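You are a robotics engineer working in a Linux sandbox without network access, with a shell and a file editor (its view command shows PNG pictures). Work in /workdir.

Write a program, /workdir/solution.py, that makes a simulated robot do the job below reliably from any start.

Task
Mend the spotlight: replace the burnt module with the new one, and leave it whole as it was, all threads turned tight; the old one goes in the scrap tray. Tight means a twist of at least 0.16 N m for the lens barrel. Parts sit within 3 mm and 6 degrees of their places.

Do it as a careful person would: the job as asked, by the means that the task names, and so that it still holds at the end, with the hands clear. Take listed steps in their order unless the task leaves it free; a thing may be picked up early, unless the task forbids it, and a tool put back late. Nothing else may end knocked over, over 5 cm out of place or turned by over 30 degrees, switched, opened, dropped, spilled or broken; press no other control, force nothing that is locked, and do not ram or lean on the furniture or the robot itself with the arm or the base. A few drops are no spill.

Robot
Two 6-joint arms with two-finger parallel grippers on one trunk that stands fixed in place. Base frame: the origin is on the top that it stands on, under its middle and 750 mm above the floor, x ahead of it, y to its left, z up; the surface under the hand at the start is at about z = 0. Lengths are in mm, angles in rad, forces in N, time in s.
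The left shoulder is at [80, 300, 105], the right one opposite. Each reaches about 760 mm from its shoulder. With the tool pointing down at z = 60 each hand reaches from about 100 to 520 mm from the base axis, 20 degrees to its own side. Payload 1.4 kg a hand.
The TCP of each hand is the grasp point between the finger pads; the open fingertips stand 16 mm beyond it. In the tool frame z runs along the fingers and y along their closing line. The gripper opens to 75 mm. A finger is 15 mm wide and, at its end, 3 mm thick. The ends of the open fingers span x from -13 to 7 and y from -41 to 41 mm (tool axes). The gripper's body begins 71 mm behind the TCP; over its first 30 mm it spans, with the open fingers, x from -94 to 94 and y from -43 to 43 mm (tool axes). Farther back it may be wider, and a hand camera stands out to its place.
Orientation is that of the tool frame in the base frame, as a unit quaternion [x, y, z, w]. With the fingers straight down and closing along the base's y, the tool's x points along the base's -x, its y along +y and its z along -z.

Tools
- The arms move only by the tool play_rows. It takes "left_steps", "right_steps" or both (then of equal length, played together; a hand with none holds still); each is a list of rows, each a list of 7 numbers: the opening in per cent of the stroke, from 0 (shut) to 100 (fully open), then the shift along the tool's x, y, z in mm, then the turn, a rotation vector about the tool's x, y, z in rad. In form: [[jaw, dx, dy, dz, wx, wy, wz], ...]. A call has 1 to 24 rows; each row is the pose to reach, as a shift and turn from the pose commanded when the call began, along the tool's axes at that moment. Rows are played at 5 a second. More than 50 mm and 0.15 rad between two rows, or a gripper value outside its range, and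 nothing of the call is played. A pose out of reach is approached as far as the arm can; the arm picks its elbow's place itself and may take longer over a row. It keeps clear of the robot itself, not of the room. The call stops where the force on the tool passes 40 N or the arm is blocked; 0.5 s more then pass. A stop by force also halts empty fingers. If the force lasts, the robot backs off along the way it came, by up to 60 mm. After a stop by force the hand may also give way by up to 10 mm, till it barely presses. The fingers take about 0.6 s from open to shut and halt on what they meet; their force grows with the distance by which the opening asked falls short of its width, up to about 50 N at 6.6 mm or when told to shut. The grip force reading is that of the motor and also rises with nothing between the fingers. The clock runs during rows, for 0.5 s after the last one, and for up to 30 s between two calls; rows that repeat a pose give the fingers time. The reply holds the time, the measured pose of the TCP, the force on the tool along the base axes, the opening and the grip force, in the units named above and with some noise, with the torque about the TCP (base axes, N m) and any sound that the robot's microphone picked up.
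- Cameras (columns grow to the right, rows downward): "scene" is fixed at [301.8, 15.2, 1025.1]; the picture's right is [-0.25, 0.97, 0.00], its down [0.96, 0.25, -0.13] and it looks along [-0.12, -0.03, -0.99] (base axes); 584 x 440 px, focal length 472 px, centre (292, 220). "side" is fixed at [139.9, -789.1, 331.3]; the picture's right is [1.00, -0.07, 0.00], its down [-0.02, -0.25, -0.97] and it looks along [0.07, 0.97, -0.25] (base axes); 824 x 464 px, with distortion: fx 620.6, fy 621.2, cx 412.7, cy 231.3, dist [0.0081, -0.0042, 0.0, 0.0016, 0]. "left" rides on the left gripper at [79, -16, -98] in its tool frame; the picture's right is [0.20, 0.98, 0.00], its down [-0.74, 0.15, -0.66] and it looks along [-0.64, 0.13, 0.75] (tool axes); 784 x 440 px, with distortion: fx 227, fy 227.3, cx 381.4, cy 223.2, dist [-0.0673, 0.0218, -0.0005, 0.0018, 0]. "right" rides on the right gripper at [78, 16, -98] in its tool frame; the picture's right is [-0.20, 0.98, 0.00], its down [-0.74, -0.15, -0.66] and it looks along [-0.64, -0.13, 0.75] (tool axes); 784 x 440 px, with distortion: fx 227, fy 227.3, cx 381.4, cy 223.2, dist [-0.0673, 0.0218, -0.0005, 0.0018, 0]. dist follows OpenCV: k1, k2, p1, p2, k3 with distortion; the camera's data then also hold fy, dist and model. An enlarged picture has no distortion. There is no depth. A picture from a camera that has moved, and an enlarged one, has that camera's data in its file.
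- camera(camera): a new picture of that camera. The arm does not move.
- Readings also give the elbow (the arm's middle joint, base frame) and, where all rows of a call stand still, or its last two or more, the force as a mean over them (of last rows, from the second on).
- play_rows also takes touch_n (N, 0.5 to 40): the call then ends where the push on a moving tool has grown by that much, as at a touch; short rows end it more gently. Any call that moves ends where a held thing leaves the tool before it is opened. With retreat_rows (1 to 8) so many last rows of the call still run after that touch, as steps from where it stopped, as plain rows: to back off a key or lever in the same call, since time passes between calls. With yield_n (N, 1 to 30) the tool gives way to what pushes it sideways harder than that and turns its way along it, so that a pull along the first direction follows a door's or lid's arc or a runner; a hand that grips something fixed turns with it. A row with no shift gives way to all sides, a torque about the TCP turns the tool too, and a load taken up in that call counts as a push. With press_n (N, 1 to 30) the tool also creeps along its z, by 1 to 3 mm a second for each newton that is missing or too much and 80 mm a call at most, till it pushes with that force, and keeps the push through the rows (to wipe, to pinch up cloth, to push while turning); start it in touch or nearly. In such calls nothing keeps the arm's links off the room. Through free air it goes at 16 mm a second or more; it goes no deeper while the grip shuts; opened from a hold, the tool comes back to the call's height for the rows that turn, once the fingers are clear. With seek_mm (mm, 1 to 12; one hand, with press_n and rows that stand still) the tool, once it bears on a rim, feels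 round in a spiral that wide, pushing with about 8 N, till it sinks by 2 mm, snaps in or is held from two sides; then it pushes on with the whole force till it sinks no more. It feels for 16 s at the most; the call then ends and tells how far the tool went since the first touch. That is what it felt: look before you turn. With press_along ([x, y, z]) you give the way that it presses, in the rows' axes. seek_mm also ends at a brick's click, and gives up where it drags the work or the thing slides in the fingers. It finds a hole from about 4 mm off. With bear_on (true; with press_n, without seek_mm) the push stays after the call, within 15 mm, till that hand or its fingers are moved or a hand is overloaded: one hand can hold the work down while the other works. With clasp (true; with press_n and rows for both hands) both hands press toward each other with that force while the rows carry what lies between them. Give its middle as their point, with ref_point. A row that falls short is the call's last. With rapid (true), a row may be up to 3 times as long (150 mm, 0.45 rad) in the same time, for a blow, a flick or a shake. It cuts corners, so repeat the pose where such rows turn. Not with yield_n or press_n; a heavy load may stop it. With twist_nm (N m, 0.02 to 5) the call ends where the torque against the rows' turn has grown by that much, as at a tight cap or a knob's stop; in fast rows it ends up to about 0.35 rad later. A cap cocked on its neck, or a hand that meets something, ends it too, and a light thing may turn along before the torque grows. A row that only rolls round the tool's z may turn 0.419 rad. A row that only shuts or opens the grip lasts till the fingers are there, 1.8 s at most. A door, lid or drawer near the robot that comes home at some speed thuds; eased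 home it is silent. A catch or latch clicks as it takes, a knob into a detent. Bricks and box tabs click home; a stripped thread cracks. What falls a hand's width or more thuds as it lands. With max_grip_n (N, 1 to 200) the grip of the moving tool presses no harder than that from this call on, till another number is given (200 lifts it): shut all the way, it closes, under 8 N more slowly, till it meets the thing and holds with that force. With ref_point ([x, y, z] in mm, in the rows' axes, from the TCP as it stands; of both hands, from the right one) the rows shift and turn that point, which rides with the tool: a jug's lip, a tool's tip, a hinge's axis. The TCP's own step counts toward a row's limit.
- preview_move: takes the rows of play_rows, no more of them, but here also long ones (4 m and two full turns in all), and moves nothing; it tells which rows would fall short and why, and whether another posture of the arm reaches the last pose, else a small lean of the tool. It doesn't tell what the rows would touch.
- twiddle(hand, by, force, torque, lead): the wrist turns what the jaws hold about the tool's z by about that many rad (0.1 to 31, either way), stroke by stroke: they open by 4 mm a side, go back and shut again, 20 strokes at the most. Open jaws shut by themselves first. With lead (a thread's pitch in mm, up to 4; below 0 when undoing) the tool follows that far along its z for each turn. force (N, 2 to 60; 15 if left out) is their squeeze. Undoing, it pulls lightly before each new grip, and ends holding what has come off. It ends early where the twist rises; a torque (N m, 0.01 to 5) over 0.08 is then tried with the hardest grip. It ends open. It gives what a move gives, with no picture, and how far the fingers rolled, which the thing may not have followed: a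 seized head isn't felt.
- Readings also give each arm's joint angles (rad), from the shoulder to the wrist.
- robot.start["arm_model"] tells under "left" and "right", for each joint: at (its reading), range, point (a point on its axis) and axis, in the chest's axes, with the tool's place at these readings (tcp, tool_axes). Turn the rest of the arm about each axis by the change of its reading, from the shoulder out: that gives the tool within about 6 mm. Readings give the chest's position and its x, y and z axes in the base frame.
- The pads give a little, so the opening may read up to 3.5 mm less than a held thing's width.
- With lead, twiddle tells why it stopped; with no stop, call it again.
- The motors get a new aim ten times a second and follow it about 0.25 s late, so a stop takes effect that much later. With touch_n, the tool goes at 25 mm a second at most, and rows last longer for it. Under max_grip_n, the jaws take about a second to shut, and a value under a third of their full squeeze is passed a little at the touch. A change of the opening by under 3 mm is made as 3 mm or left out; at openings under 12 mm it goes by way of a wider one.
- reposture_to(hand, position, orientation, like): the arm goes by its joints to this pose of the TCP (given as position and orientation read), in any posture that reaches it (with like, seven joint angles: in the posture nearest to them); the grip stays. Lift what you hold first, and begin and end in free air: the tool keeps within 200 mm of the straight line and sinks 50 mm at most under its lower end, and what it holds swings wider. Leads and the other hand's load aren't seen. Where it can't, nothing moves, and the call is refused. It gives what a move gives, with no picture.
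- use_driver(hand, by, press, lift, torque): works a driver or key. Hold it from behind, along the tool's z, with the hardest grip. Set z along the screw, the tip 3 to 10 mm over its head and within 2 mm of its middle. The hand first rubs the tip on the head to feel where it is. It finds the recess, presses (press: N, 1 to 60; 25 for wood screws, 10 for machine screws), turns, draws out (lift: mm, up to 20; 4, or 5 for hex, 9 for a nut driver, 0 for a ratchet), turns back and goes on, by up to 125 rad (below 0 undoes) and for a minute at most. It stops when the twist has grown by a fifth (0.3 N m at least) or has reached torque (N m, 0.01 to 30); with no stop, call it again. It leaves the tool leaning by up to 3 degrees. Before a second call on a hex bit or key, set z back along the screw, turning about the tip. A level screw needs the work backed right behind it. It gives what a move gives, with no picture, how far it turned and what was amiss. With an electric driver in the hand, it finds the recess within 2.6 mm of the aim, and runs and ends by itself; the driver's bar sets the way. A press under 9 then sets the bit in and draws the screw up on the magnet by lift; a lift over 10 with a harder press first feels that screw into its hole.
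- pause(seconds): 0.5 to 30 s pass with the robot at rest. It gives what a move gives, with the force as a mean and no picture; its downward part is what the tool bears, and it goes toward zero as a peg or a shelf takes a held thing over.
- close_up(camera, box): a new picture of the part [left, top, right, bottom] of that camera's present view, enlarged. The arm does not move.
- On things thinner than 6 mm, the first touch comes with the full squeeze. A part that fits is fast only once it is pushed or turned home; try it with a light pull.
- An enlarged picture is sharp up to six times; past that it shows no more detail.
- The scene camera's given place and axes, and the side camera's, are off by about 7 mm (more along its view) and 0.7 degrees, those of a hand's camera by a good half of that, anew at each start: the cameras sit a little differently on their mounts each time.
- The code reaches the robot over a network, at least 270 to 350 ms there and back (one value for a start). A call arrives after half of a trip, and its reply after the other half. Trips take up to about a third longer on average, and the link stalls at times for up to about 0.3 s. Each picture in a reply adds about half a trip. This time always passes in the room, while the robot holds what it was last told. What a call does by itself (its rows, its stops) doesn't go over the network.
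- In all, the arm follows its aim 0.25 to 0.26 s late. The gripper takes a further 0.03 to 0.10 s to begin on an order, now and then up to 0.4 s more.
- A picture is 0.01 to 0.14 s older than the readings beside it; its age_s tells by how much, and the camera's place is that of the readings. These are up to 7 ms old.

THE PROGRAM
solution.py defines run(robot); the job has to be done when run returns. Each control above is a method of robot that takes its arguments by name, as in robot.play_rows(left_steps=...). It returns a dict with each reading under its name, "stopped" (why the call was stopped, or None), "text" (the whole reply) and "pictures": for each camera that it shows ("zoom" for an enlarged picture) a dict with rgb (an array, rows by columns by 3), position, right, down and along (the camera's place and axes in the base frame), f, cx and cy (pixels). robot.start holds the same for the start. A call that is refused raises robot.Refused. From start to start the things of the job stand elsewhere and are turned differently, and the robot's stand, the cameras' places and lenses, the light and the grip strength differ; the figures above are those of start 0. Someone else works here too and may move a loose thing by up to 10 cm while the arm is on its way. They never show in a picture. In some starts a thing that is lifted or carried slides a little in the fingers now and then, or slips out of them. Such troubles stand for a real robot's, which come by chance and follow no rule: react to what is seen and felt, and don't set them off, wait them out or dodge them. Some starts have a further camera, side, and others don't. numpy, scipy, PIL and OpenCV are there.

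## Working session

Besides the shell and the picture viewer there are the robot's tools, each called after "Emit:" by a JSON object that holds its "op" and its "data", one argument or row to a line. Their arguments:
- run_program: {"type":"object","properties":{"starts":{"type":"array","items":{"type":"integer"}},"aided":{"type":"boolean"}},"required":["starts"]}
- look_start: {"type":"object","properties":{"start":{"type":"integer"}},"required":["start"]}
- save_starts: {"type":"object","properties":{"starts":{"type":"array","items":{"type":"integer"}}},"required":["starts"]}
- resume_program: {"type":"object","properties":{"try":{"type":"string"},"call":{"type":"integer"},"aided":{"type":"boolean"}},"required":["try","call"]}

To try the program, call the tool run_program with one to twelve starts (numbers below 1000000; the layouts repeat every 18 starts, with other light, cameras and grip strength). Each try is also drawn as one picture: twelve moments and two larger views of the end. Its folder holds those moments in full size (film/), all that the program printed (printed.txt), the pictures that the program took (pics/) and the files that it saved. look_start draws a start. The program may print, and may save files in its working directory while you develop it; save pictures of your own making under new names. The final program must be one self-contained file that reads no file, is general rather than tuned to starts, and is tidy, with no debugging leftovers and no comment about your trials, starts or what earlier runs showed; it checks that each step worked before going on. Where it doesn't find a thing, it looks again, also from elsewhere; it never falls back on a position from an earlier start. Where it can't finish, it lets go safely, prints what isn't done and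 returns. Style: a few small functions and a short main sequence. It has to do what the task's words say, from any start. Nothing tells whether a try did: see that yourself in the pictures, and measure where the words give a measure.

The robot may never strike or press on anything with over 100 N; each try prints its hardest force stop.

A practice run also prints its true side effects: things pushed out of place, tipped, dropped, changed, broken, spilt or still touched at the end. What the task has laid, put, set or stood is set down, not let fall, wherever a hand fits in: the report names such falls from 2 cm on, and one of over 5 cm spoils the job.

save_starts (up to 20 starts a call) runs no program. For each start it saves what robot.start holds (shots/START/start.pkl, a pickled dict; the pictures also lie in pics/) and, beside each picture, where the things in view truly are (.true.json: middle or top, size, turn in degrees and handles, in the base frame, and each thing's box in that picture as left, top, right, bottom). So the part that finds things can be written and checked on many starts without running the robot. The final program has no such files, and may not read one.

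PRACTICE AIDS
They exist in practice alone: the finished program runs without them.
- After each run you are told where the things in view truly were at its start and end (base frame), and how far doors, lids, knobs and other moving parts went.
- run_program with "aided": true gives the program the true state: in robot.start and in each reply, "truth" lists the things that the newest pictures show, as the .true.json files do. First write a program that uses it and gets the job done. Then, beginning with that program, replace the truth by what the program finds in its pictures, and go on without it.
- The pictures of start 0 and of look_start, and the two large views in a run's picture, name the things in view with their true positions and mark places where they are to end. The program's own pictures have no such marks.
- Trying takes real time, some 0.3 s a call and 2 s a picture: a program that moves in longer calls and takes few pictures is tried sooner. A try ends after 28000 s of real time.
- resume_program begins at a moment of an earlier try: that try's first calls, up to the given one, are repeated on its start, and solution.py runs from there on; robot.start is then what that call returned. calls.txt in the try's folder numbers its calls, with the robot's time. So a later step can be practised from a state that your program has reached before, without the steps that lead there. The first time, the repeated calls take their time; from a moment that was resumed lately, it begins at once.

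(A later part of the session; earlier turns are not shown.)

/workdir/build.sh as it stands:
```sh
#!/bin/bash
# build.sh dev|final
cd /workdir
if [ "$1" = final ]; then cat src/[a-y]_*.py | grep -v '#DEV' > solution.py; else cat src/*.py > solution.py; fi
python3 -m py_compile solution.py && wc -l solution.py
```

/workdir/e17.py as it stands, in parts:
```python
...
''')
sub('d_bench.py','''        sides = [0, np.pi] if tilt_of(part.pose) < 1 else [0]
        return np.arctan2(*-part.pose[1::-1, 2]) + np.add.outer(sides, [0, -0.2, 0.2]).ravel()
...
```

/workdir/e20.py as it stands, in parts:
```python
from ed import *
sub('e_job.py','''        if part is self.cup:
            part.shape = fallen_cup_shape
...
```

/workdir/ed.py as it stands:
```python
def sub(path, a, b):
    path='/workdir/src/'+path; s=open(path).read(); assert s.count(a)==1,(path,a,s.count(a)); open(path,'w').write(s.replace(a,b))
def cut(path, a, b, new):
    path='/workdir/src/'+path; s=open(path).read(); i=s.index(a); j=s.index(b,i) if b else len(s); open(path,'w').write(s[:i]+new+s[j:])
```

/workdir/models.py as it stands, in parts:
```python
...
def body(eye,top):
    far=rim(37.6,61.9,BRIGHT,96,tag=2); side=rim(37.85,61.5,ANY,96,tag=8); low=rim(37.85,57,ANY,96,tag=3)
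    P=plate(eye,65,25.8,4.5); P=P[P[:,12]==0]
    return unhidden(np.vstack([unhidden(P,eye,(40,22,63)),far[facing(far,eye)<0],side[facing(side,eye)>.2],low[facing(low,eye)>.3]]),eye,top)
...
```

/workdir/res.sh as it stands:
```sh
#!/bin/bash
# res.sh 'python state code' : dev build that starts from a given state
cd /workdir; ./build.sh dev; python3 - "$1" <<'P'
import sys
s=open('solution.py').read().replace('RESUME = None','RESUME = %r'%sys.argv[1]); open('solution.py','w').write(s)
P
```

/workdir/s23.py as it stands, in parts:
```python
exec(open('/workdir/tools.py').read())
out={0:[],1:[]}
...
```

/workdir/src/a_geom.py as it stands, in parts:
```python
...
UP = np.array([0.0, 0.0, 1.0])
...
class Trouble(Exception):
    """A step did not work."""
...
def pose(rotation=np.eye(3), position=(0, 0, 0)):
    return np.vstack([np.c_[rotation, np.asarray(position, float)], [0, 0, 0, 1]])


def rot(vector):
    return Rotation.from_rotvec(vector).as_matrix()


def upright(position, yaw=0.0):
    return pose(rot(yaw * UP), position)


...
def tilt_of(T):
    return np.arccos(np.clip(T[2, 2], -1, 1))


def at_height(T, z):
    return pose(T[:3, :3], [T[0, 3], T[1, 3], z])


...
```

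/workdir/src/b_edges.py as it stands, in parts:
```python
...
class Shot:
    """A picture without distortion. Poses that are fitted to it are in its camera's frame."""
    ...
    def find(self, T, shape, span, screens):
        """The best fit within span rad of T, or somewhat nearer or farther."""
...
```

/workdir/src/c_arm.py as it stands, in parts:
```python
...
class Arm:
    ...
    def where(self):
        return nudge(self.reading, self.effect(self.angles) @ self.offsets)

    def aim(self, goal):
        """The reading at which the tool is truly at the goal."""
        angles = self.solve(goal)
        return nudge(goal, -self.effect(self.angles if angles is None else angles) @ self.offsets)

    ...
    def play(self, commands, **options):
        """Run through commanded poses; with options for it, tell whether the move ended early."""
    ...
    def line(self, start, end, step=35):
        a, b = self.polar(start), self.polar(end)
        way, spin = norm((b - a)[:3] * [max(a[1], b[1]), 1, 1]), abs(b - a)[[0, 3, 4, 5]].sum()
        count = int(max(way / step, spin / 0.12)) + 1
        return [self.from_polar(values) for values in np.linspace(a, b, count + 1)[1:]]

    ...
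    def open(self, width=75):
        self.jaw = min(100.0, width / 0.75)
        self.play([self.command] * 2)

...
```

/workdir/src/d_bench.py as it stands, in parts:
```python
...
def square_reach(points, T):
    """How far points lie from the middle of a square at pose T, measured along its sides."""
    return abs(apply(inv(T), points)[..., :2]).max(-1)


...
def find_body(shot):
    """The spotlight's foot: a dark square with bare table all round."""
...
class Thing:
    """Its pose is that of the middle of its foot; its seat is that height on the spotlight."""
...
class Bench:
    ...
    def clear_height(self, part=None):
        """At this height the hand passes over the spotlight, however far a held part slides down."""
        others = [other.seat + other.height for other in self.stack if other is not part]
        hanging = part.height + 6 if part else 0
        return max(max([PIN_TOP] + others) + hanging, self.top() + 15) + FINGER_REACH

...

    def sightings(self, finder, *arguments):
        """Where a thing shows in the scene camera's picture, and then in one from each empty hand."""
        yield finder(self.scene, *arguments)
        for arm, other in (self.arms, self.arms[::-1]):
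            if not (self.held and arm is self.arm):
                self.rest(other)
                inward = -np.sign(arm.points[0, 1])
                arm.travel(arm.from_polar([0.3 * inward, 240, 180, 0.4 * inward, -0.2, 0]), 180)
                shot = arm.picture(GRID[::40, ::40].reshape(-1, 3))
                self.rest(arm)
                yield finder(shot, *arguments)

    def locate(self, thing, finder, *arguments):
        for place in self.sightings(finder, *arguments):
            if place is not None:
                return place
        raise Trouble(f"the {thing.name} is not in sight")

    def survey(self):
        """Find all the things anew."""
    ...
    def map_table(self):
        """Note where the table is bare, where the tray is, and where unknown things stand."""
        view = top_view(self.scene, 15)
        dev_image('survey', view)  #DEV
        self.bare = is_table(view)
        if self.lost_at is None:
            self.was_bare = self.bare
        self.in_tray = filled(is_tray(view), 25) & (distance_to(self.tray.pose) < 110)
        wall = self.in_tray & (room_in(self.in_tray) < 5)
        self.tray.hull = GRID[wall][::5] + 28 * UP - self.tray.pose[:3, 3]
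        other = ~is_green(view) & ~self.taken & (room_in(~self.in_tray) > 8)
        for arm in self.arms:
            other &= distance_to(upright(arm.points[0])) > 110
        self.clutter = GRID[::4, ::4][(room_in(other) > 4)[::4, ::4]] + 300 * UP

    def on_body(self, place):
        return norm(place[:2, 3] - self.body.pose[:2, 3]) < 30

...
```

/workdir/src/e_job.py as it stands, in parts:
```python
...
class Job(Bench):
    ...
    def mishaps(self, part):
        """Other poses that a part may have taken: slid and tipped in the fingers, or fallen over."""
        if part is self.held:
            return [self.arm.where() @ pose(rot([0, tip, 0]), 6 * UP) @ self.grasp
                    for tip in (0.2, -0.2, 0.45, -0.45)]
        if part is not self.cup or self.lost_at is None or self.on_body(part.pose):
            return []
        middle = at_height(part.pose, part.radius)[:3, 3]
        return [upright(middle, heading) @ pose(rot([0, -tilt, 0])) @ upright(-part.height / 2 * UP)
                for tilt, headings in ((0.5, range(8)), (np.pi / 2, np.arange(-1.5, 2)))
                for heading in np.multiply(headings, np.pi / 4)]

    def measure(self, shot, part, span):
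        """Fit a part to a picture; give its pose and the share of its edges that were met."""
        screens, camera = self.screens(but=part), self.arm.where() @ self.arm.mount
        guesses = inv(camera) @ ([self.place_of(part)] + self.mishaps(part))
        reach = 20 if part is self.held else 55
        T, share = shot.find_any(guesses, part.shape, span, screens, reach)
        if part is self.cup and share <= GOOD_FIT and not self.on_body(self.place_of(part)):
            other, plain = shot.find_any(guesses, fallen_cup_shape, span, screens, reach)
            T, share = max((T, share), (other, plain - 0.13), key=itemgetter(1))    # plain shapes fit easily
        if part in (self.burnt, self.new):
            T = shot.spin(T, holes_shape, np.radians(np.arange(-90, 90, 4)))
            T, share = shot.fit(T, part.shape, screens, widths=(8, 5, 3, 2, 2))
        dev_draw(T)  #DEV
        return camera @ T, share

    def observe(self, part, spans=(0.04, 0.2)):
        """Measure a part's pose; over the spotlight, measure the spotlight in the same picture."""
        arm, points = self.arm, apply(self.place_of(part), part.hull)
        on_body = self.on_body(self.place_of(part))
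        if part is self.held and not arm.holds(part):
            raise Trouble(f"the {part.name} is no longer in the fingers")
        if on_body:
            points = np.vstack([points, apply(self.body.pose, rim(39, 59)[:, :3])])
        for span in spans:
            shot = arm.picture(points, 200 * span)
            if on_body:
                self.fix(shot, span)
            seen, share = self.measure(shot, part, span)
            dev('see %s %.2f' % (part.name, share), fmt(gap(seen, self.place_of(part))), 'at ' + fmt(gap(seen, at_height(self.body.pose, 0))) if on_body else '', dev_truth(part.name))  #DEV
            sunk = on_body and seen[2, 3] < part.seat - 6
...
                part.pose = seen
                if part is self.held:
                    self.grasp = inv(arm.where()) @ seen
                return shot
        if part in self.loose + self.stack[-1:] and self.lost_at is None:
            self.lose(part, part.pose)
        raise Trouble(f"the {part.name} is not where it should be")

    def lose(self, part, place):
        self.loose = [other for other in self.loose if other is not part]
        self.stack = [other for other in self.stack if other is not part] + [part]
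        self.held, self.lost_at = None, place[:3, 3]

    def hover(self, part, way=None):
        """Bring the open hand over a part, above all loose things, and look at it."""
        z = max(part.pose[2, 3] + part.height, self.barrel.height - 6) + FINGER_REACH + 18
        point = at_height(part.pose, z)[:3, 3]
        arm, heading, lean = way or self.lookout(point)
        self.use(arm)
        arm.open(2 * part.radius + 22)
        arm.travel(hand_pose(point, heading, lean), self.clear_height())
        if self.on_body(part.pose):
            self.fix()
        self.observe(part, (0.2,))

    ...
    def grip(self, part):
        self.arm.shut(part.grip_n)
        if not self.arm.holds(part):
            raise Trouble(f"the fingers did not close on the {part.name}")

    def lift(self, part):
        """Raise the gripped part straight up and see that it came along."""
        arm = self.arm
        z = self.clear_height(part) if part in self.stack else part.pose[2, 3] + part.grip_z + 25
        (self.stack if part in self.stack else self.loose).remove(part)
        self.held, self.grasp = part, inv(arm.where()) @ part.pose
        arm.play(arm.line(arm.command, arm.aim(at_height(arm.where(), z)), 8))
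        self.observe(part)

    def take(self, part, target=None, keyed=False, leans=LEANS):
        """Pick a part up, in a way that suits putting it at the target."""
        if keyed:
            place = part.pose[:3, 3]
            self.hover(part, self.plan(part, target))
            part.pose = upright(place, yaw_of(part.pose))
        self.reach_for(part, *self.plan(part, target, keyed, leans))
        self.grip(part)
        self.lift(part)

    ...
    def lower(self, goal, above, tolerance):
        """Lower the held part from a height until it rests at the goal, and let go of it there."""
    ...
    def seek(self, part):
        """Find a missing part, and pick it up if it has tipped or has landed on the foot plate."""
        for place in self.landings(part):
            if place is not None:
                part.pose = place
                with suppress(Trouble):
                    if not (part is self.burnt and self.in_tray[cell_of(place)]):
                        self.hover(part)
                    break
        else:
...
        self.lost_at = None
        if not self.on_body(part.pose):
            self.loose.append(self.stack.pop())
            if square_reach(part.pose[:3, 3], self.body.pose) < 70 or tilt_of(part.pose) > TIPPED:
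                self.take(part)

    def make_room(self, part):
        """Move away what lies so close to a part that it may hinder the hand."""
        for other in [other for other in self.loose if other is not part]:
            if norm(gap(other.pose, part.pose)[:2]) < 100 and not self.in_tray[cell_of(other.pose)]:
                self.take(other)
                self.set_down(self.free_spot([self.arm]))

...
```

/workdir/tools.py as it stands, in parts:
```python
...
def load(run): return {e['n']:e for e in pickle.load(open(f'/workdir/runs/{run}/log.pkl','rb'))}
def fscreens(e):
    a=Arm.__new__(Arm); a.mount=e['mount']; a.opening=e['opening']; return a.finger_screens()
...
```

View /workdir/v/a.png

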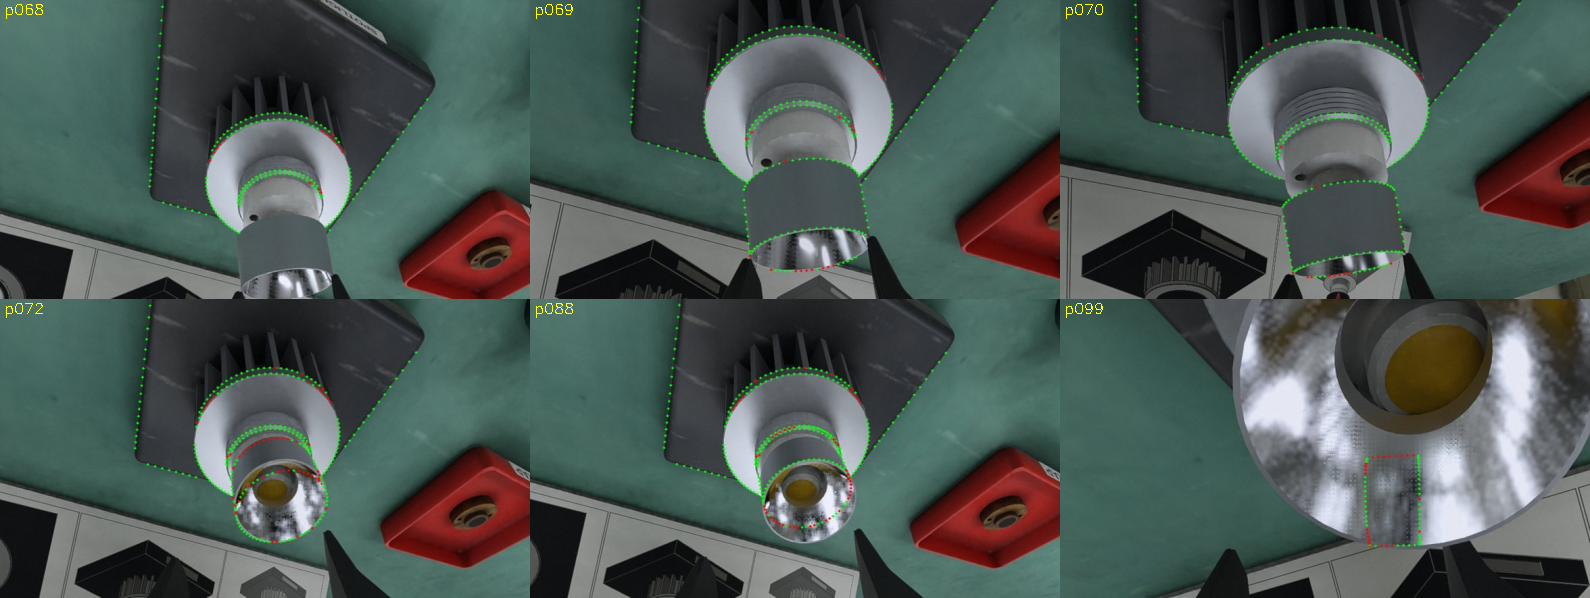

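```bash
cd /workdir; cat > e21.py <<'E'
from ed import *
cut('e_job.py','        if part is not self.cup or self.lost_at is None','    def measure','''        if self.lost_at is None:
            return []
        ways = [(0.38, part.height / 2 + 6, heading) for heading in np.arange(8) * np.pi / 4]
        if part is self.cup and part.pose[2, 3] < 10:
            ways += [(np.pi / 2, part.radius, heading) for heading in np.arange(-1.5, 2) * np.pi / 4]
        return [upright(part.pose[:3, 3] + rise * UP, heading) @ pose(rot([0, -tilt, 0]))
                @ upright(-part.height / 2 * UP) for tilt, rise, heading in ways]

''')
cut('e_job.py','    def lose(self','    def hover','')
sub('e_job.py','''        if part in self.loose + self.stack[-1:] and self.lost_at is None:
''','''        if part in self.loose + self.stack[-1:]:
''')
sub('d_bench.py','''    def sightings(self''','''    def lose(self, part, place):
        """Note that a part is missing from a place; only one is sought at a time."""
        if self.lost_at is None and place is not None:
            self.loose = [other for other in self.loose if other is not part]
            self.stack = [other for other in self.stack if other is not part] + [part]
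            self.held, self.lost_at = None, place[:3, 3]

    def sightings(self''')
sub('d_bench.py','''                return place
        raise Trouble''','''                return place
        if thing in self.loose and not self.held:
            self.lose(thing, thing.pose)
        raise Trouble''')
cut('e_job.py','    def lift(self','    def take(self','''    def lift(self, part):
        """Raise the gripped part straight up and see that it came along.
        One that hangs by the fingertips is put back on the table for a better grip."""
        arm, origin = self.arm, part.pose
        z = self.clear_height(part) if part in self.stack else origin[2, 3] + part.grip_z + 25
        (self.stack if part in self.stack else self.loose).remove(part)
        self.held, self.grasp = part, inv(arm.where()) @ origin
        arm.play(arm.line(arm.command, arm.aim(at_height(arm.where(), z)), 8))
        self.observe(part)
        if inv(self.grasp)[2, 3] > part.grip_z + 10 and origin[2, 3] < 10:
            self.lower(origin, part.pose[2, 3], 9)
            raise Trouble(f"the {part.name} slid in the fingers")

''')
cut('e_job.py','''        if not self.on_body(part.pose):
            self.loose.append(self.stack.pop())''','    def make_room','''        on_plate = not self.on_body(part.pose) and square_reach(part.pose[:3, 3], self.body.pose) < 70
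        if not self.on_body(part.pose):
            self.loose.append(self.stack.pop())
        if on_plate or tilt_of(part.pose) > 0.15:
            self.take(part)

''')
E
python3 e21.py; ./build.sh dev; cat > s20.py <<'E'
exec(open('/workdir/tools.py').read())
for run,n,P,tw in (('031_start132',30,[272,-198,0],0),('037_start152',72,None,1),('037_start152',88,None,1),('034_start132',72,[398,160,0],0)):
    L=load(run); e=L[n]; s=Shot(e['pic']); cam=e['where']@e['mount']; scr=fscreens(e)
    if P is None: P=find_body(Shot([v for k,v in L.items() if k<0][0]['pic']))[:3,3]+85*UP
    j=Job.__new__(Job); j.cup=Thing('cup',cup_shape,20,22.2,85,22,8); j.held=None; j.lost_at=1; j.cup.pose=upright(P)
    for shape in (cup_shape,fallen_cup_shape):
        r=[s.find(inv(cam)@g,shape,0.2,scr) for g in [j.cup.pose]+j.mishaps(j.cup)]
        print(run,n,[(round(sh,2),round(np.degrees(tilt_of(cam@T)))) for T,sh in r])
E
python3 s20.py
```

```text
1350 solution.py
031_start132 30 [(0.44, 3), (0.41, 25), (0.35, 33), (0.28, 27), (0.31, 22), (0.29, 21), (0.27, 24), (0.98, 26), (0.97, 26), (0.22, 93), (0.28, 83), (0.37, 85), (0.41, 92)]
031_start132 30 [(0.44, 2), (0.42, 24), (0.43, 28), (0.34, 26), (0.36, 23), (0.42, 25), (0.3, 20), (0.98, 26), (0.97, 26), (0.42, 81), (0.33, 91), (0.36, 94), (0.34, 91)]
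037_start152 72 [(0.64, 6), (0.88, 16), (0.87, 16), (0.53, 22), (0.55, 19), (0.49, 24), (0.55, 24), (0.54, 18), (0.54, 16)]
037_start152 72 [(0.69, 3), (0.83, 12), (0.79, 14), (0.58, 22), (0.57, 19), (0.62, 19), (0.58, 29), (0.6, 22), (0.55, 21)]
037_start152 88 [(0.64, 5), (0.91, 16), (0.91, 16), (0.49, 20), (0.51, 18), (0.53, 19), (0.52, 25), (0.5, 19), (0.53, 23)]
037_start152 88 [(0.68, 3), (0.87, 12), (0.92, 16), (0.59, 19), (0.52, 22), (0.59, 22), (0.62, 27), (0.59, 24), (0.58, 20)]
034_start132 72 [(0.22, 7), (0.29, 22), (0.19, 24), (0.21, 24), (0.27, 28), (0.26, 27), (0.19, 17), (0.2, 19), (0.24, 13), (0.19, 92), (0.25, 83), (0.19, 96), (0.71, 89)]
034_start132 72 [(0.26, 5), (0.32, 22), (0.27, 27), (0.25, 21), (0.29, 28), (0.34, 27), (0.23, 18), (0.24, 17), (0.27, 11), (0.29, 81), (0.37, 81), (0.2, 97), (0.92, 89)]
```

```bash
cd /workdir; sed -i 's|np.arange(-1.5, 2) \* np.pi / 4|np.arange(-2.5, 3) * np.pi / 6|' src/e_job.py; ./res.sh 'j.stack=[j.new]; j.loose=[j.burnt,j.barrel]; j.lose(j.cup,upright([296,-74,100.])); j.skip=4; j.was_bare=np.zeros((320,480),bool)'
```

```text
1350 solution.py
```

Emit:
{"op": "resume_program", "data": {
  "try": "037_start152",
  "call": 222,
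  "aided": true
}}

```text
start 152: the program ran to its end; ended at 886 s after 234 calls; force stops 0; side effects: none; picture: runs/038_start152/film.png
truly, at the start (base frame, mm): spotlight body middle [295.0, -54.0, 41.0], turned -84.0 degrees; new module middle [283.0, -182.0, 9.0], turned 130.0 degrees; reflector cup middle [295.0, -54.0, 96.0], turned -84.0 degrees; lens barrel middle [295.0, -54.0, 91.0], turned -84.0 degrees; burnt module middle [295.0, -54.0, 83.0], turned -84.0 degrees; scrap top [305.0, 190.0, 4.0], turned -87.0 degrees; scrap tray middle [305.0, 190.0, 14.0], turned -87.0 degrees; leaflet middle [543.0, -75.0, 133.0], turned -91.0 degrees; blue tote middle [675.0, -500.0, 50.0], turned -91.0 degrees
truly, at the end (base frame, mm): spotlight body middle [295.0, -54.0, 41.0], turned -84.0 degrees; new module middle [295.0, -54.0, 83.0], turned 96.0 degrees; reflector cup middle [295.0, -54.0, 96.0], turned -84.0 degrees; lens barrel middle [295.0, -54.0, 91.0], turned -127.0 degrees; burnt module middle [301.0, 191.0, 13.0], turned -55.0 degrees; scrap top [305.0, 190.0, 4.0], turned -87.0 degrees; scrap tray middle [305.0, 190.0, 14.0], turned -87.0 degrees; blue tote middle [675.0, -500.0, 50.0], turned -91.0 degrees
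```

```bash
cd /workdir; grep -E "see reflector|TROUBLE|upturned|plan refl|STEP" runs/038_start152/dev.txt | cut -c1-170 | head -24
```

```text
[0 0s] STEP put_on reflector cup
[3 459s] see reflector cup 0.86 [-4.4 -2.   4. ] [  6.6 -14.6  -4.3] at [-4.4 -2.  89. ] [  6.6 -14.6  -4.3] TRUE [288.0, -57.0] yaw -91.0 tilt 16 z 82.0
[3 459s] plan reflector cup [(0.63, 'right', 60, 20), (0.62, 'right', 22, 20), (0.56, 'right', -15, 20)]
[5 464s] see reflector cup 0.84 [ 0.2  0.1 -0.2] [0.3 0.1 0.1] at [-4.3 -1.9 88.8] [  6.9 -14.5  -4.2] TRUE [288.0, -57.0] yaw -91.0 tilt 16 z 82.0
[6 468s] see reflector cup 0.83 [ 0.   0.  -0.1] [-0.2 -0.  -0.1] at [-4.2 -1.9 88.7] [  6.7 -14.5  -4.2] TRUE [288.0, -57.0] yaw -91.0 tilt 16 z 82.0
[7 471s] see reflector cup 0.70 [ 0.5  0.5 -0.8] [-0.1  0.4 -0.3] at [-3.8 -1.4 87.9] [  6.6 -14.1  -4.6] TRUE [288.0, -57.0] yaw -91.0 tilt 16 z 82.0
[8 471s] see reflector cup 0.70 [-0.  -0.1  0.2] [ 0.3 -0.2 -0.2] at [-4.3 -2.  88.9] [  7.  -14.7  -4.4] TRUE [288.0, -57.0] yaw -91.0 tilt 16 z 82.0
[9 483s] see reflector cup 0.97 [-5.4 -1.8  2.6] [3.6 7.4 1.8] at [-12.6  -3.1 119.1] [10.3 -6.5 -3.3] TRUE [281.0, -59.0] yaw -83.0 tilt 12 z 113.0
[10 488s] see reflector cup 0.90 [-0. -0.  0.] [-0.1  0.1  0. ]  TRUE [159.0, -62.0] yaw -64.0 tilt 1 z 52.0
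[11 493s] see reflector cup 0.77 [-0. -0.  0.] [0.  0.  0.7]  TRUE [160.0, -60.0] yaw -64.0 tilt 1 z 0.0
[12 498s] see reflector cup 0.81 [-0.8 -0.1  0.2] [0.5 0.3 0.4]  TRUE [160.0, -60.0] yaw -64.0 tilt 0 z 0.0
[12 506s] plan reflector cup [(0.74, 'right', 64, 20), (0.72, 'right', 49, 20), (0.72, 'right', 79, 20)]
[13 517s] see reflector cup 0.98 [0.5 1.5 0.8] [ 0.2 -0.1 -0. ]  TRUE [160.0, -60.0] yaw -64.0 tilt 0 z 0.0
[14 521s] see reflector cup 0.96 [-0.5  1.2 -0.3] [-0.  -0.2 -0. ]  TRUE [160.0, -60.0] yaw -64.0 tilt 0 z 0.0
[15 524s] see reflector cup 0.99 [-0.8  0.7  0.1] [0. 0. 0.]  TRUE [160.0, -60.0] yaw -64.0 tilt 0 z 0.0
[16 533s] see reflector cup 0.97 [ 0.4 -0.5  0.4] [ 0.1  0.1 -0. ]  TRUE [158.0, -66.0] yaw -64.0 tilt 1 z 21.0
[17 533s] see reflector cup 0.94 [ 0.  0. -0.] [-0. -0. -0.]  TRUE [158.0, -66.0] yaw -64.0 tilt 1 z 21.0
[17 533s] upturned 0.34999263
[19 538s] see reflector cup 1.00 [-0.1  0.   0.1] [ 0.2 -0.2  0. ] at [ -0.8   0.9 108.8] [  0.2  -0.7 -27. ] TRUE [295.0, -53.0] yaw -85.0 tilt 0 z 109.0
[20 548s] see reflector cup 0.95 [-0.  0.  0.] [ 0.   0.1 -0. ] at [ 0.1 -0.8 95.7] [ -0.2   0.4 -27. ] TRUE [296.0, -55.0] yaw -85.0 tilt 1 z 95.0
[21 550s] see reflector cup 0.94 [ 0. -0. -0.] [-0. -0.  0.] at [ 0.4 -0.5 96.1] [ -0.2   0.3 -27. ] TRUE [296.0, -55.0] yaw -85.0 tilt 1 z 96.0
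[22 560s] see reflector cup 0.97 [ 0.   0.  -0.1] [ 0. -0. -0.] at [-0.3  0.3 96.9] [  0.   -0.  -26.9] TRUE [295.0, -54.0] yaw -85.0 tilt 0 z 97.0
[23 563s] see reflector cup 1.00 [ 0. -0.  0.] [-0.1 -0.  -0. ] at [-0.6 -0.  85.1] [  0.2  -0.3 -26.9] TRUE [295.0, -54.0] yaw -85.0 tilt 0 z 85.0
[24 567s] see reflector cup 1.00 [0.  0.1 0.1] [ 0.2 -0.3  0. ] at [-0.5  0.1 85.1] [  0.2  -0.3 -26.9] TRUE [295.0, -54.0] yaw -85.0 tilt 0 z 85.0
```

```bash
cd /workdir && ./build.sh dev && wc -l solution.py src/*.py && cat build.sh && cat src/e_job.py
```

```text
1350 solution.py
  1350 solution.py
    79 src/a_geom.py
   254 src/b_edges.py
   202 src/c_arm.py
   321 src/d_bench.py
   441 src/e_job.py
    53 src/z_dev.py
  2700 total
#!/bin/bash
# build.sh dev|final
cd /workdir
if [ "$1" = final ]; then cat src/[a-y]_*.py | grep -v '#DEV' > solution.py; else cat src/*.py > solution.py; fi
python3 -m py_compile solution.py && wc -l solution.py
# ---------------------------------------------------------------- the work

class Job(Bench):
    def use(self, arm):
        """Bring an arm into service, with the other one out of its way."""
        if self.arm not in (None, arm):
            self.rest(self.arm)
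        self.arm = arm
        for swing in (0.7, 0.3, 1.1, 0.0):
            if not arm.calibrated:
                self.rest(arm, swing)
                arm.open()
                arm.calibrate()
        if not arm.calibrated:
            raise Trouble(f"the {arm.side} camera does not show the fingers clearly")

    def place_of(self, part):
        return self.arm.where() @ self.grasp if part is self.held else part.pose

    def screens(self, but=None):
        """The fingers and what they hold, as cylinders in the camera's frame."""
        screens, part = self.arm.finger_screens(), self.held
        if part and part is not but:
            screens.append((inv(self.arm.mount) @ self.grasp, part.radius + 1.5, -1, part.height))
        return screens

    def spotlight_shape(self, eye):
        edges = body_shape(eye)
        for part in self.stack:
            edges = past(edges, eye, part.radius + 1.5, part.seat + 0.5, part.seat + part.height + 4)
        return edges

    def fix(self, shot=None, span=0.25):
        """Teach the arm where it is, from the spotlight's body."""
        arm, body = self.arm, self.body
        if shot is None:
            shot = arm.picture(apply(body.pose, np.vstack([body.hull, rim(85, 25)[:, :3]])), 38)
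        places = [body.pose] + [body.pose @ upright(step) for step in rim(25, 0, n=6)[:, :3]]
        T, share = shot.find_any(inv(shot.pose) @ places, self.spotlight_shape, span, self.screens(), 80)
        true_pose = body.pose @ inv(arm.mount @ T)
        surprise = gap(true_pose, arm.where())
        dev_draw(T)  #DEV
        dev('fix %.2f' % share, fmt(surprise))  #DEV
        if share < 0.55 or norm(surprise[:3]) > 60 or norm(surprise[3:]) > 0.2:
            raise Trouble("the spotlight is not where it was")
        arm.learn(true_pose)

    def mishaps(self, part):
        """Other poses that a part may have taken: slid and tipped in the fingers, or fallen over."""
        if part is self.held:
            return [self.arm.where() @ pose(rot([0, tip, 0]), 6 * UP) @ self.grasp
                    for tip in (0.2, -0.2, 0.45, -0.45)]
        if self.lost_at is None:
            return []
        ways = [(0.38, part.height / 2 + 6, heading) for heading in np.arange(8) * np.pi / 4]
        if part is self.cup and part.pose[2, 3] < 10:
            ways += [(np.pi / 2, part.radius, heading) for heading in np.arange(-2.5, 3) * np.pi / 6]
        return [upright(part.pose[:3, 3] + rise * UP, heading) @ pose(rot([0, -tilt, 0]))
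                @ upright(-part.height / 2 * UP) for tilt, rise, heading in ways]

    def measure(self, shot, part, span):
        """Fit a part to a picture; give its pose and the share of its edges that were met."""
        screens, camera = self.screens(but=part), self.arm.where() @ self.arm.mount
        guesses = inv(camera) @ ([self.place_of(part)] + self.mishaps(part))
        reach = 20 if part is self.held else 55
        T, share = shot.find_any(guesses, part.shape, span, screens, reach)
        if part is self.cup and share <= GOOD_FIT and not self.on_body(self.place_of(part)):
            other, plain = shot.find_any(guesses, fallen_cup_shape, span, screens, reach)
            T, share = max((T, share), (other, plain - 0.13), key=itemgetter(1))    # plain shapes fit easily
        if part in (self.burnt, self.new):
            T = shot.spin(T, holes_shape, np.radians(np.arange(-90, 90, 4)))
            T, share = shot.fit(T, part.shape, screens, widths=(8, 5, 3, 2, 2))
        dev_draw(T)  #DEV
        return camera @ T, share

    def observe(self, part, spans=(0.04, 0.2)):
        """Measure a part's pose; over the spotlight, measure the spotlight in the same picture."""
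        arm, points = self.arm, apply(self.place_of(part), part.hull)
        on_body = self.on_body(self.place_of(part))
        if part is self.held and not arm.holds(part):
            raise Trouble(f"the {part.name} is no longer in the fingers")
        if on_body:
            points = np.vstack([points, apply(self.body.pose, rim(39, 59)[:, :3])])
        for span in spans:
            shot = arm.picture(points, 200 * span)
            if on_body:
                self.fix(shot, span)
            seen, share = self.measure(shot, part, span)
            dev('see %s %.2f' % (part.name, share), fmt(gap(seen, self.place_of(part))), 'at ' + fmt(gap(seen, at_height(self.body.pose, 0))) if on_body else '', dev_truth(part.name))  #DEV
            sunk = on_body and seen[2, 3] < part.seat - 6
            if share > (0.7 if span < 0.1 else 0.63) and not sunk:
                part.pose = seen
                if part is self.held:
                    self.grasp = inv(arm.where()) @ seen
                return shot
        if part in self.loose + self.stack[-1:]:
            self.lose(part, part.pose)
        raise Trouble(f"the {part.name} is not where it should be")

    def hover(self, part, way=None):
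        """Bring the open hand over a part, above all loose things, and look at it."""
        z = max(part.pose[2, 3] + part.height, self.barrel.height - 6) + FINGER_REACH + 18
        point = at_height(part.pose, z)[:3, 3]
        arm, heading, lean = way or self.lookout(point)
        self.use(arm)
        arm.open(2 * part.radius + 22)
        arm.travel(hand_pose(point, heading, lean), self.clear_height())
        if self.on_body(part.pose):
            self.fix()
        self.observe(part, (0.2,))

    def reach_for(self, part, arm, heading, lean):
        """Bring the open fingers round a part, looking at it on the way."""
        self.hover(part, (arm, heading, lean))
        goal = lambda rise: hand_pose(apply(part.pose, part.grip_z * UP) + rise * UP, heading, lean)
        for rise in (part.height - part.grip_z + FINGER_REACH + 6, 4):
            arm.shift(gap(goal(rise), arm.where()), 4)
            self.observe(part)
        arm.creep(goal(0), 1.5, 1.3)
        arm.shift(gap(arm.reading, arm.command) / 2)    # unstrained joints stay put as the fingers shut

    def grip(self, part):
        self.arm.shut(part.grip_n)
        if not self.arm.holds(part):
            raise Trouble(f"the fingers did not close on the {part.name}")

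    def lift(self, part):
        """Raise the gripped part straight up and see that it came along.
        One that hangs by the fingertips is put back on the table for a better grip."""
        arm, origin = self.arm, part.pose
        z = self.clear_height(part) if part in self.stack else origin[2, 3] + part.grip_z + 25
        (self.stack if part in self.stack else self.loose).remove(part)
        self.held, self.grasp = part, inv(arm.where()) @ origin
        arm.play(arm.line(arm.command, arm.aim(at_height(arm.where(), z)), 8))
        self.observe(part)
        if inv(self.grasp)[2, 3] > part.grip_z + 10 and origin[2, 3] < 10:
            self.lower(origin, part.pose[2, 3], 9)
            raise Trouble(f"the {part.name} slid in the fingers")

    def take(self, part, target=None, keyed=False, leans=LEANS):
        """Pick a part up, in a way that suits putting it at the target."""
        if keyed:
            place = part.pose[:3, 3]
            self.hover(part, self.plan(part, target))
            part.pose = upright(place, yaw_of(part.pose))
        self.reach_for(part, *self.plan(part, target, keyed, leans))
        self.grip(part)
        self.lift(part)

    def carry(self, place, z, keyed=False):
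        """Carry the held part to a height over a place; give the pose that it is to have there.
        That is upright, as far as the hand can make up for its tipping in the fingers."""
        arm, part, hand = self.arm, self.held, inv(self.grasp)
        height, turned = self.clear_height(part), yaw_of(place) + yaw_of(hand)
        needed = np.arctan2(-hand[2, 0], -hand[2, 2])
        lean = np.clip(needed, 0.12, 0.6) if needed > -0.6 else FAR_BACK
        tipped = pose(rot((needed - lean) * hand[:3, 1]))
        tipped = at_height(tipped, -part.lowest(tipped)[2])
        ease, heading = self.best_heading(arm, place[:3, 3] + (tipped @ hand)[2, 3] * UP, lean, height,
                                          (turned, turned + np.pi) if keyed else None)
        if ease <= 0:
            raise Trouble(f"the {arm.side} hand cannot bring the {part.name} to its place")
        goal = upright(place[:3, 3], heading - yaw_of(hand)) @ tipped
        arm.travel(at_height(goal, z) @ hand, height)
        return goal

    def steer(self, goal, tolerance):
        """Bring the held part to a pose in free air."""
        for _ in range(4):
            self.observe(self.held)
            miss = gap(goal, self.held.pose)
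            dev('   miss', fmt(miss))  #DEV
            if norm(miss[:2]) < tolerance and abs(miss[2]) < 3 + tolerance and norm(miss[3:]) < 0.03:
                return
            self.arm.creep(goal @ inv(self.grasp), 0.8 * tolerance, 2.5 + tolerance)

    def lower(self, goal, above, tolerance):
        """Lower the held part from a height until it rests at the goal, and let go of it there."""
        arm, part = self.arm, self.held
        for _ in range(5):
            self.steer(at_height(goal, above), tolerance)
            touched = arm.shift((goal[2, 3] - part.pose[2, 3] - 35) * UP, 3, touch_n=5)
            self.observe(part)
            if touched and part.pose[2, 3] < goal[2, 3] + 1 + 1.6 * tolerance:
                break
            arm.shift((above - part.pose[2, 3]) * UP, 8)
        else:
            raise Trouble(f"the {part.name} does not come to rest at its place")
        self.let_go()

    def let_go(self):
        """Open the fingers, draw them up clear of the part, and see that it stays."""
        arm, part, self.held = self.arm, self.held, None
        part.pose = part.settled(part.pose)
        (self.stack if self.on_body(part.pose) else self.loose).append(part)
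        arm.open(2 * part.radius + 16)
        arm.shift((part.height - part.grip_z + FINGER_REACH + 12) * UP)
        self.observe(part)

    def set_down(self, place):
        self.lower(self.carry(place, 48), 48, 9)

    def upturned(self, cup):
        """The cup's underside is an even grey; its mirrored inside is mottled."""
        shot = self.observe(cup)
        ring = apply(inv(shot.pose) @ cup.pose, rim(15.5, cup.height)[:, :3])
        greys = shot.sample(shot.pixels(ring)[None]).mean(-1)
        dev('upturned', abs(np.diff(np.log(greys + 5))).mean())  #DEV
        return abs(np.diff(np.log(greys + 5))).mean() < 0.1

    def turn_over(self, cup):
        """Right the held cup in the open, by two quarter turns from new grips.
        The hand tips it most of the way each time, and its weight does the rest."""
        place = self.free_spot([self.arm])
        self.set_down(place)
        self.take(cup, leans=[FAR_FORWARD])
        self.grasp = self.grasp @ pose(FLIP, cup.height * UP)
        self.set_down(place)
        self.take(cup)
        self.set_down(place)

    def sweep(self, lean):
        """The headings between which the hand can turn the barrel: up to 110 degrees apart."""
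        arm, barrel = self.arm, self.barrel
        point, height = barrel.pose[:3, 3] + barrel.grip_z * UP, self.clear_height(barrel)
        headings = arm.bearing(barrel.pose) + 0.16 * np.arange(-9, 10)
        easy = [self.ease(arm, point, heading, lean, height) > 0.3 for heading in headings]
        spans = [(b - a - 0.1 * abs(a + b - 18), headings[a], headings[b])
                 for a in range(19) for b in range(a + 2, min(a + 13, 19)) if all(easy[a:b + 1])]
        if not spans:
            raise Trouble("there is no room to turn the lens barrel")
        return max(spans)[1:]

    def stroke(self, start, end, lean, rise, turn=0.12, **options):
        """Turn the hand about the spotlight's axis, at the height of the barrel's grip."""
        arm, barrel = self.arm, self.barrel
        point = self.body.pose[:3, 3] + (barrel.pose[2, 3] + barrel.grip_z) * UP
        commands = [arm.aim(hand_pose(point + rise * t * UP, start + (end - start) * t, lean))
                    for t in np.linspace(0, 1, int(abs(end - start) / turn) + 2)[1:]]
        return arm.play(commands + commands[-1:], **options)

    def strokes(self, way):
        """Undo (1) or do up (-1) the barrel. After each stroke, tell whether it ran up tight."""
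        barrel = self.barrel
        arm, _, lean = self.plan(barrel)
        self.use(arm)
        start, end = self.sweep(lean)[::way]
        dev('sweep', np.degrees([start, end]))  #DEV
        for heading in ((start + end) / 2, end):
            arm.travel(hand_pose(self.body.pose[:3, 3] + 155 * UP, heading, lean), 155)
            self.fix()
        self.reach_for(barrel, arm, start, lean)
        rise = PITCH * (end - start) / (2 * np.pi)
        for _ in range(int(5 * PITCH / max(abs(rise), 0.1))):
            self.grip(barrel)
            if way > 0:
                stopped = self.stroke(start, end, lean, rise)
            else:
                turn = 0.12 if barrel.pose[2, 3] > barrel.seat + 1.5 else 0.03
                stopped = self.stroke(start, end, lean, rise - 2, turn, twist_nm=TIGHT - 0.05)
            self.observe(barrel)
            yield stopped
            arm.open()
            self.stroke(yaw_of(arm.where()), start, lean, 0)
        raise Trouble("the lens barrel's thread does not come to its end")

    def unscrew(self):
        """Undo the barrel until it follows a light pull, and lift it off."""
        barrel = self.barrel
        for _ in self.strokes(1):
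            if barrel.pose[2, 3] > THREAD_TOP - 1:
                self.arm.shift(9 * UP)
                self.observe(barrel)
                if barrel.pose[2, 3] > THREAD_TOP + 1.5:
                    return self.lift(barrel)
                self.arm.shift(-9 * UP)

    def resists(self):
        """Twist the gripped barrel on in small steps: does it stand the twist that counts as tight?"""
        for _ in range(12):
            self.arm.shift(np.r_[0, 0, 0, -0.02 * UP])
            if self.arm.twist > TIGHT:
                return True
        return False

    def find_pins(self):
        """Turn the frame of the square body so that its x axis runs through the pins."""
        body, point = self.body, self.body.pose[:3, 3] + 115 * UP
        arm, heading, lean = self.lookout(point)
        self.use(arm)
        arm.travel(hand_pose(point, heading, lean), self.clear_height())
        self.fix()
        shot = arm.picture(apply(body.pose, rim(24, 77)[:, :3]))
        body.pose = shot.pose @ shot.spin(inv(shot.pose) @ body.pose, pins_shape, (0, np.pi / 2))

    # The steps. Each may be begun again from whatever state a setback has left.

    def take_off(self, part):
        if part in self.stack:
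            self.unscrew() if part is self.barrel else self.take(part)
            self.set_down(self.free_spot([self.arm]))

    def scrap(self, part):
        if part in self.stack or not self.in_tray[cell_of(part.pose)]:
            self.take(part, self.tray.pose)
            self.carry(self.tray.pose, 95)
            floor = find_tray(self.arm.picture(apply(self.tray.pose, rim(140, 20)[:, :3])))
            if floor is None:
                raise Trouble("the scrap tray is not where it was")
            self.set_down(floor)

    def seat_of(self, part):
        return at_height(self.body.pose, THREAD_TOP if part is self.barrel else part.seat)

    def sits(self, part):
        return norm(gap(part.pose, self.seat_of(part))[:3]) < 2.5

    def put_on(self, part):
        self.take_off(part)
        under, keyed = {self.cup: self.new, self.barrel: self.cup}.get(part), part is self.new
        if under and self.setbacks:
            self.hover(under)
        if under and not self.sits(under):
            self.put_on(under)
        if keyed:
            self.find_pins()
        self.take(part, self.seat_of(part), keyed)
        if part is self.cup and self.upturned(part):
            self.turn_over(part)
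            raise Trouble(f"the {part.name} was upside down")
        goal = self.carry(self.seat_of(part), self.top() + 12, keyed)
        self.fix()
        self.lower(goal, self.top() + 6, 0.6)
        if not self.sits(part):
            raise Trouble(f"the {part.name} does not sit right")

    def screw_on(self, barrel):
        self.put_on(barrel)
        for stopped in self.strokes(-1):
            if stopped and barrel.pose[2, 3] < barrel.seat + 1 and self.resists():
                return self.arm.open()

    # Setbacks

    def recover(self):
        """See whether the hand still holds its part, and let go of anything else."""
        arm, part = self.arm, self.held
        if arm:
            arm.note(self.robot.pause(seconds=1))
            if part and not arm.holds(part):
                self.lose(part, self.place_of(part))
            if not self.held:
                arm.open(arm.opening + 16)
                self.rest(arm)
                arm.forget()

    def landings(self, part):
        """Where a part may have come down: on the table, on the spotlight, or on its foot plate."""
        part.pose = upright(self.lost_at)
        sightings = self.sightings(find_part, part, self.taken)
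        yield next(sightings)
        yield self.seat_of(part)
        yield find_newcomer(self.scene, self.was_bare & ~self.taken, self.lost_at)
        for x, y in ((50, 50), (50, -50), (-50, -50), (-50, 50)):
            yield self.body.pose @ upright([x, y, PLATE_TOP])
        yield from sightings

    def seek(self, part):
        """Find a missing part, and pick it up if it has tipped or has landed on the foot plate."""
        for place in self.landings(part):
            if place is not None:
                part.pose = place
                with suppress(Trouble):
                    if not (part is self.burnt and self.in_tray[cell_of(place)]):
                        self.hover(part)
                    break
        else:
            raise Trouble(f"the {part.name} is not to be found")
        self.lost_at = None
        on_plate = not self.on_body(part.pose) and square_reach(part.pose[:3, 3], self.body.pose) < 70
        if not self.on_body(part.pose):
            self.loose.append(self.stack.pop())
        if on_plate or tilt_of(part.pose) > 0.15:
            self.take(part)

    def make_room(self, part):
        """Move away what lies so close to a part that it may hinder the hand."""
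        for other in [other for other in self.loose if other is not part]:
            if norm(gap(other.pose, part.pose)[:2]) < 100 and not self.in_tray[cell_of(other.pose)]:
                self.take(other)
                self.set_down(self.free_spot([self.arm]))

    def take_stock(self):
        """Empty the hand, and make sure where everything is."""
        if not self.held or self.setbacks > 1:
            self.survey()
        while self.held or self.lost_at is not None:
            if not self.held:
                self.seek(self.stack[-1])
            if self.held:
                self.set_down(self.free_spot([self.arm] if self.setbacks > 2 else self.arms))
            self.survey()

    def attempt(self, step, part):
        """Do a step, over again after each setback; tell whether it worked in the end."""
        dev('STEP', step.__name__, part.name)  #DEV
        for self.setbacks in range(8):
            try:
                if self.setbacks:
                    self.recover()
                self.take_stock()
                if self.setbacks > 1:
                    self.make_room(part)
                step(part)
                return True
            except (Trouble, self.robot.Refused) as trouble:
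                dev('TROUBLE', trouble)  #DEV
                print(f"Setback: {trouble}")
        return False

    def give_up(self):
        """Take the arm aside, and there put down what it may still hold."""
        with suppress(Trouble, self.robot.Refused):
            self.recover()
            if self.held:
                self.rest(self.arm)
            if self.held and self.arm.shift(-180 * UP, 4, touch_n=5):
                self.arm.open()
                self.arm.shift(80 * UP)


def run(robot):
    job = Job(robot)
    steps = [(job.take_off, job.barrel), (job.take_off, job.cup), (job.scrap, job.burnt),
             (job.put_on, job.new), (job.put_on, job.cup), (job.screw_on, job.barrel),
             (job.scrap, job.burnt)]    # the last step only makes sure of it
    while steps and job.attempt(*steps[0]):
        steps.pop(0)
    if steps:
        job.give_up()
        print("Not done:", ", ".join(f"{step.__name__} {part.name}" for step, part in steps))
```

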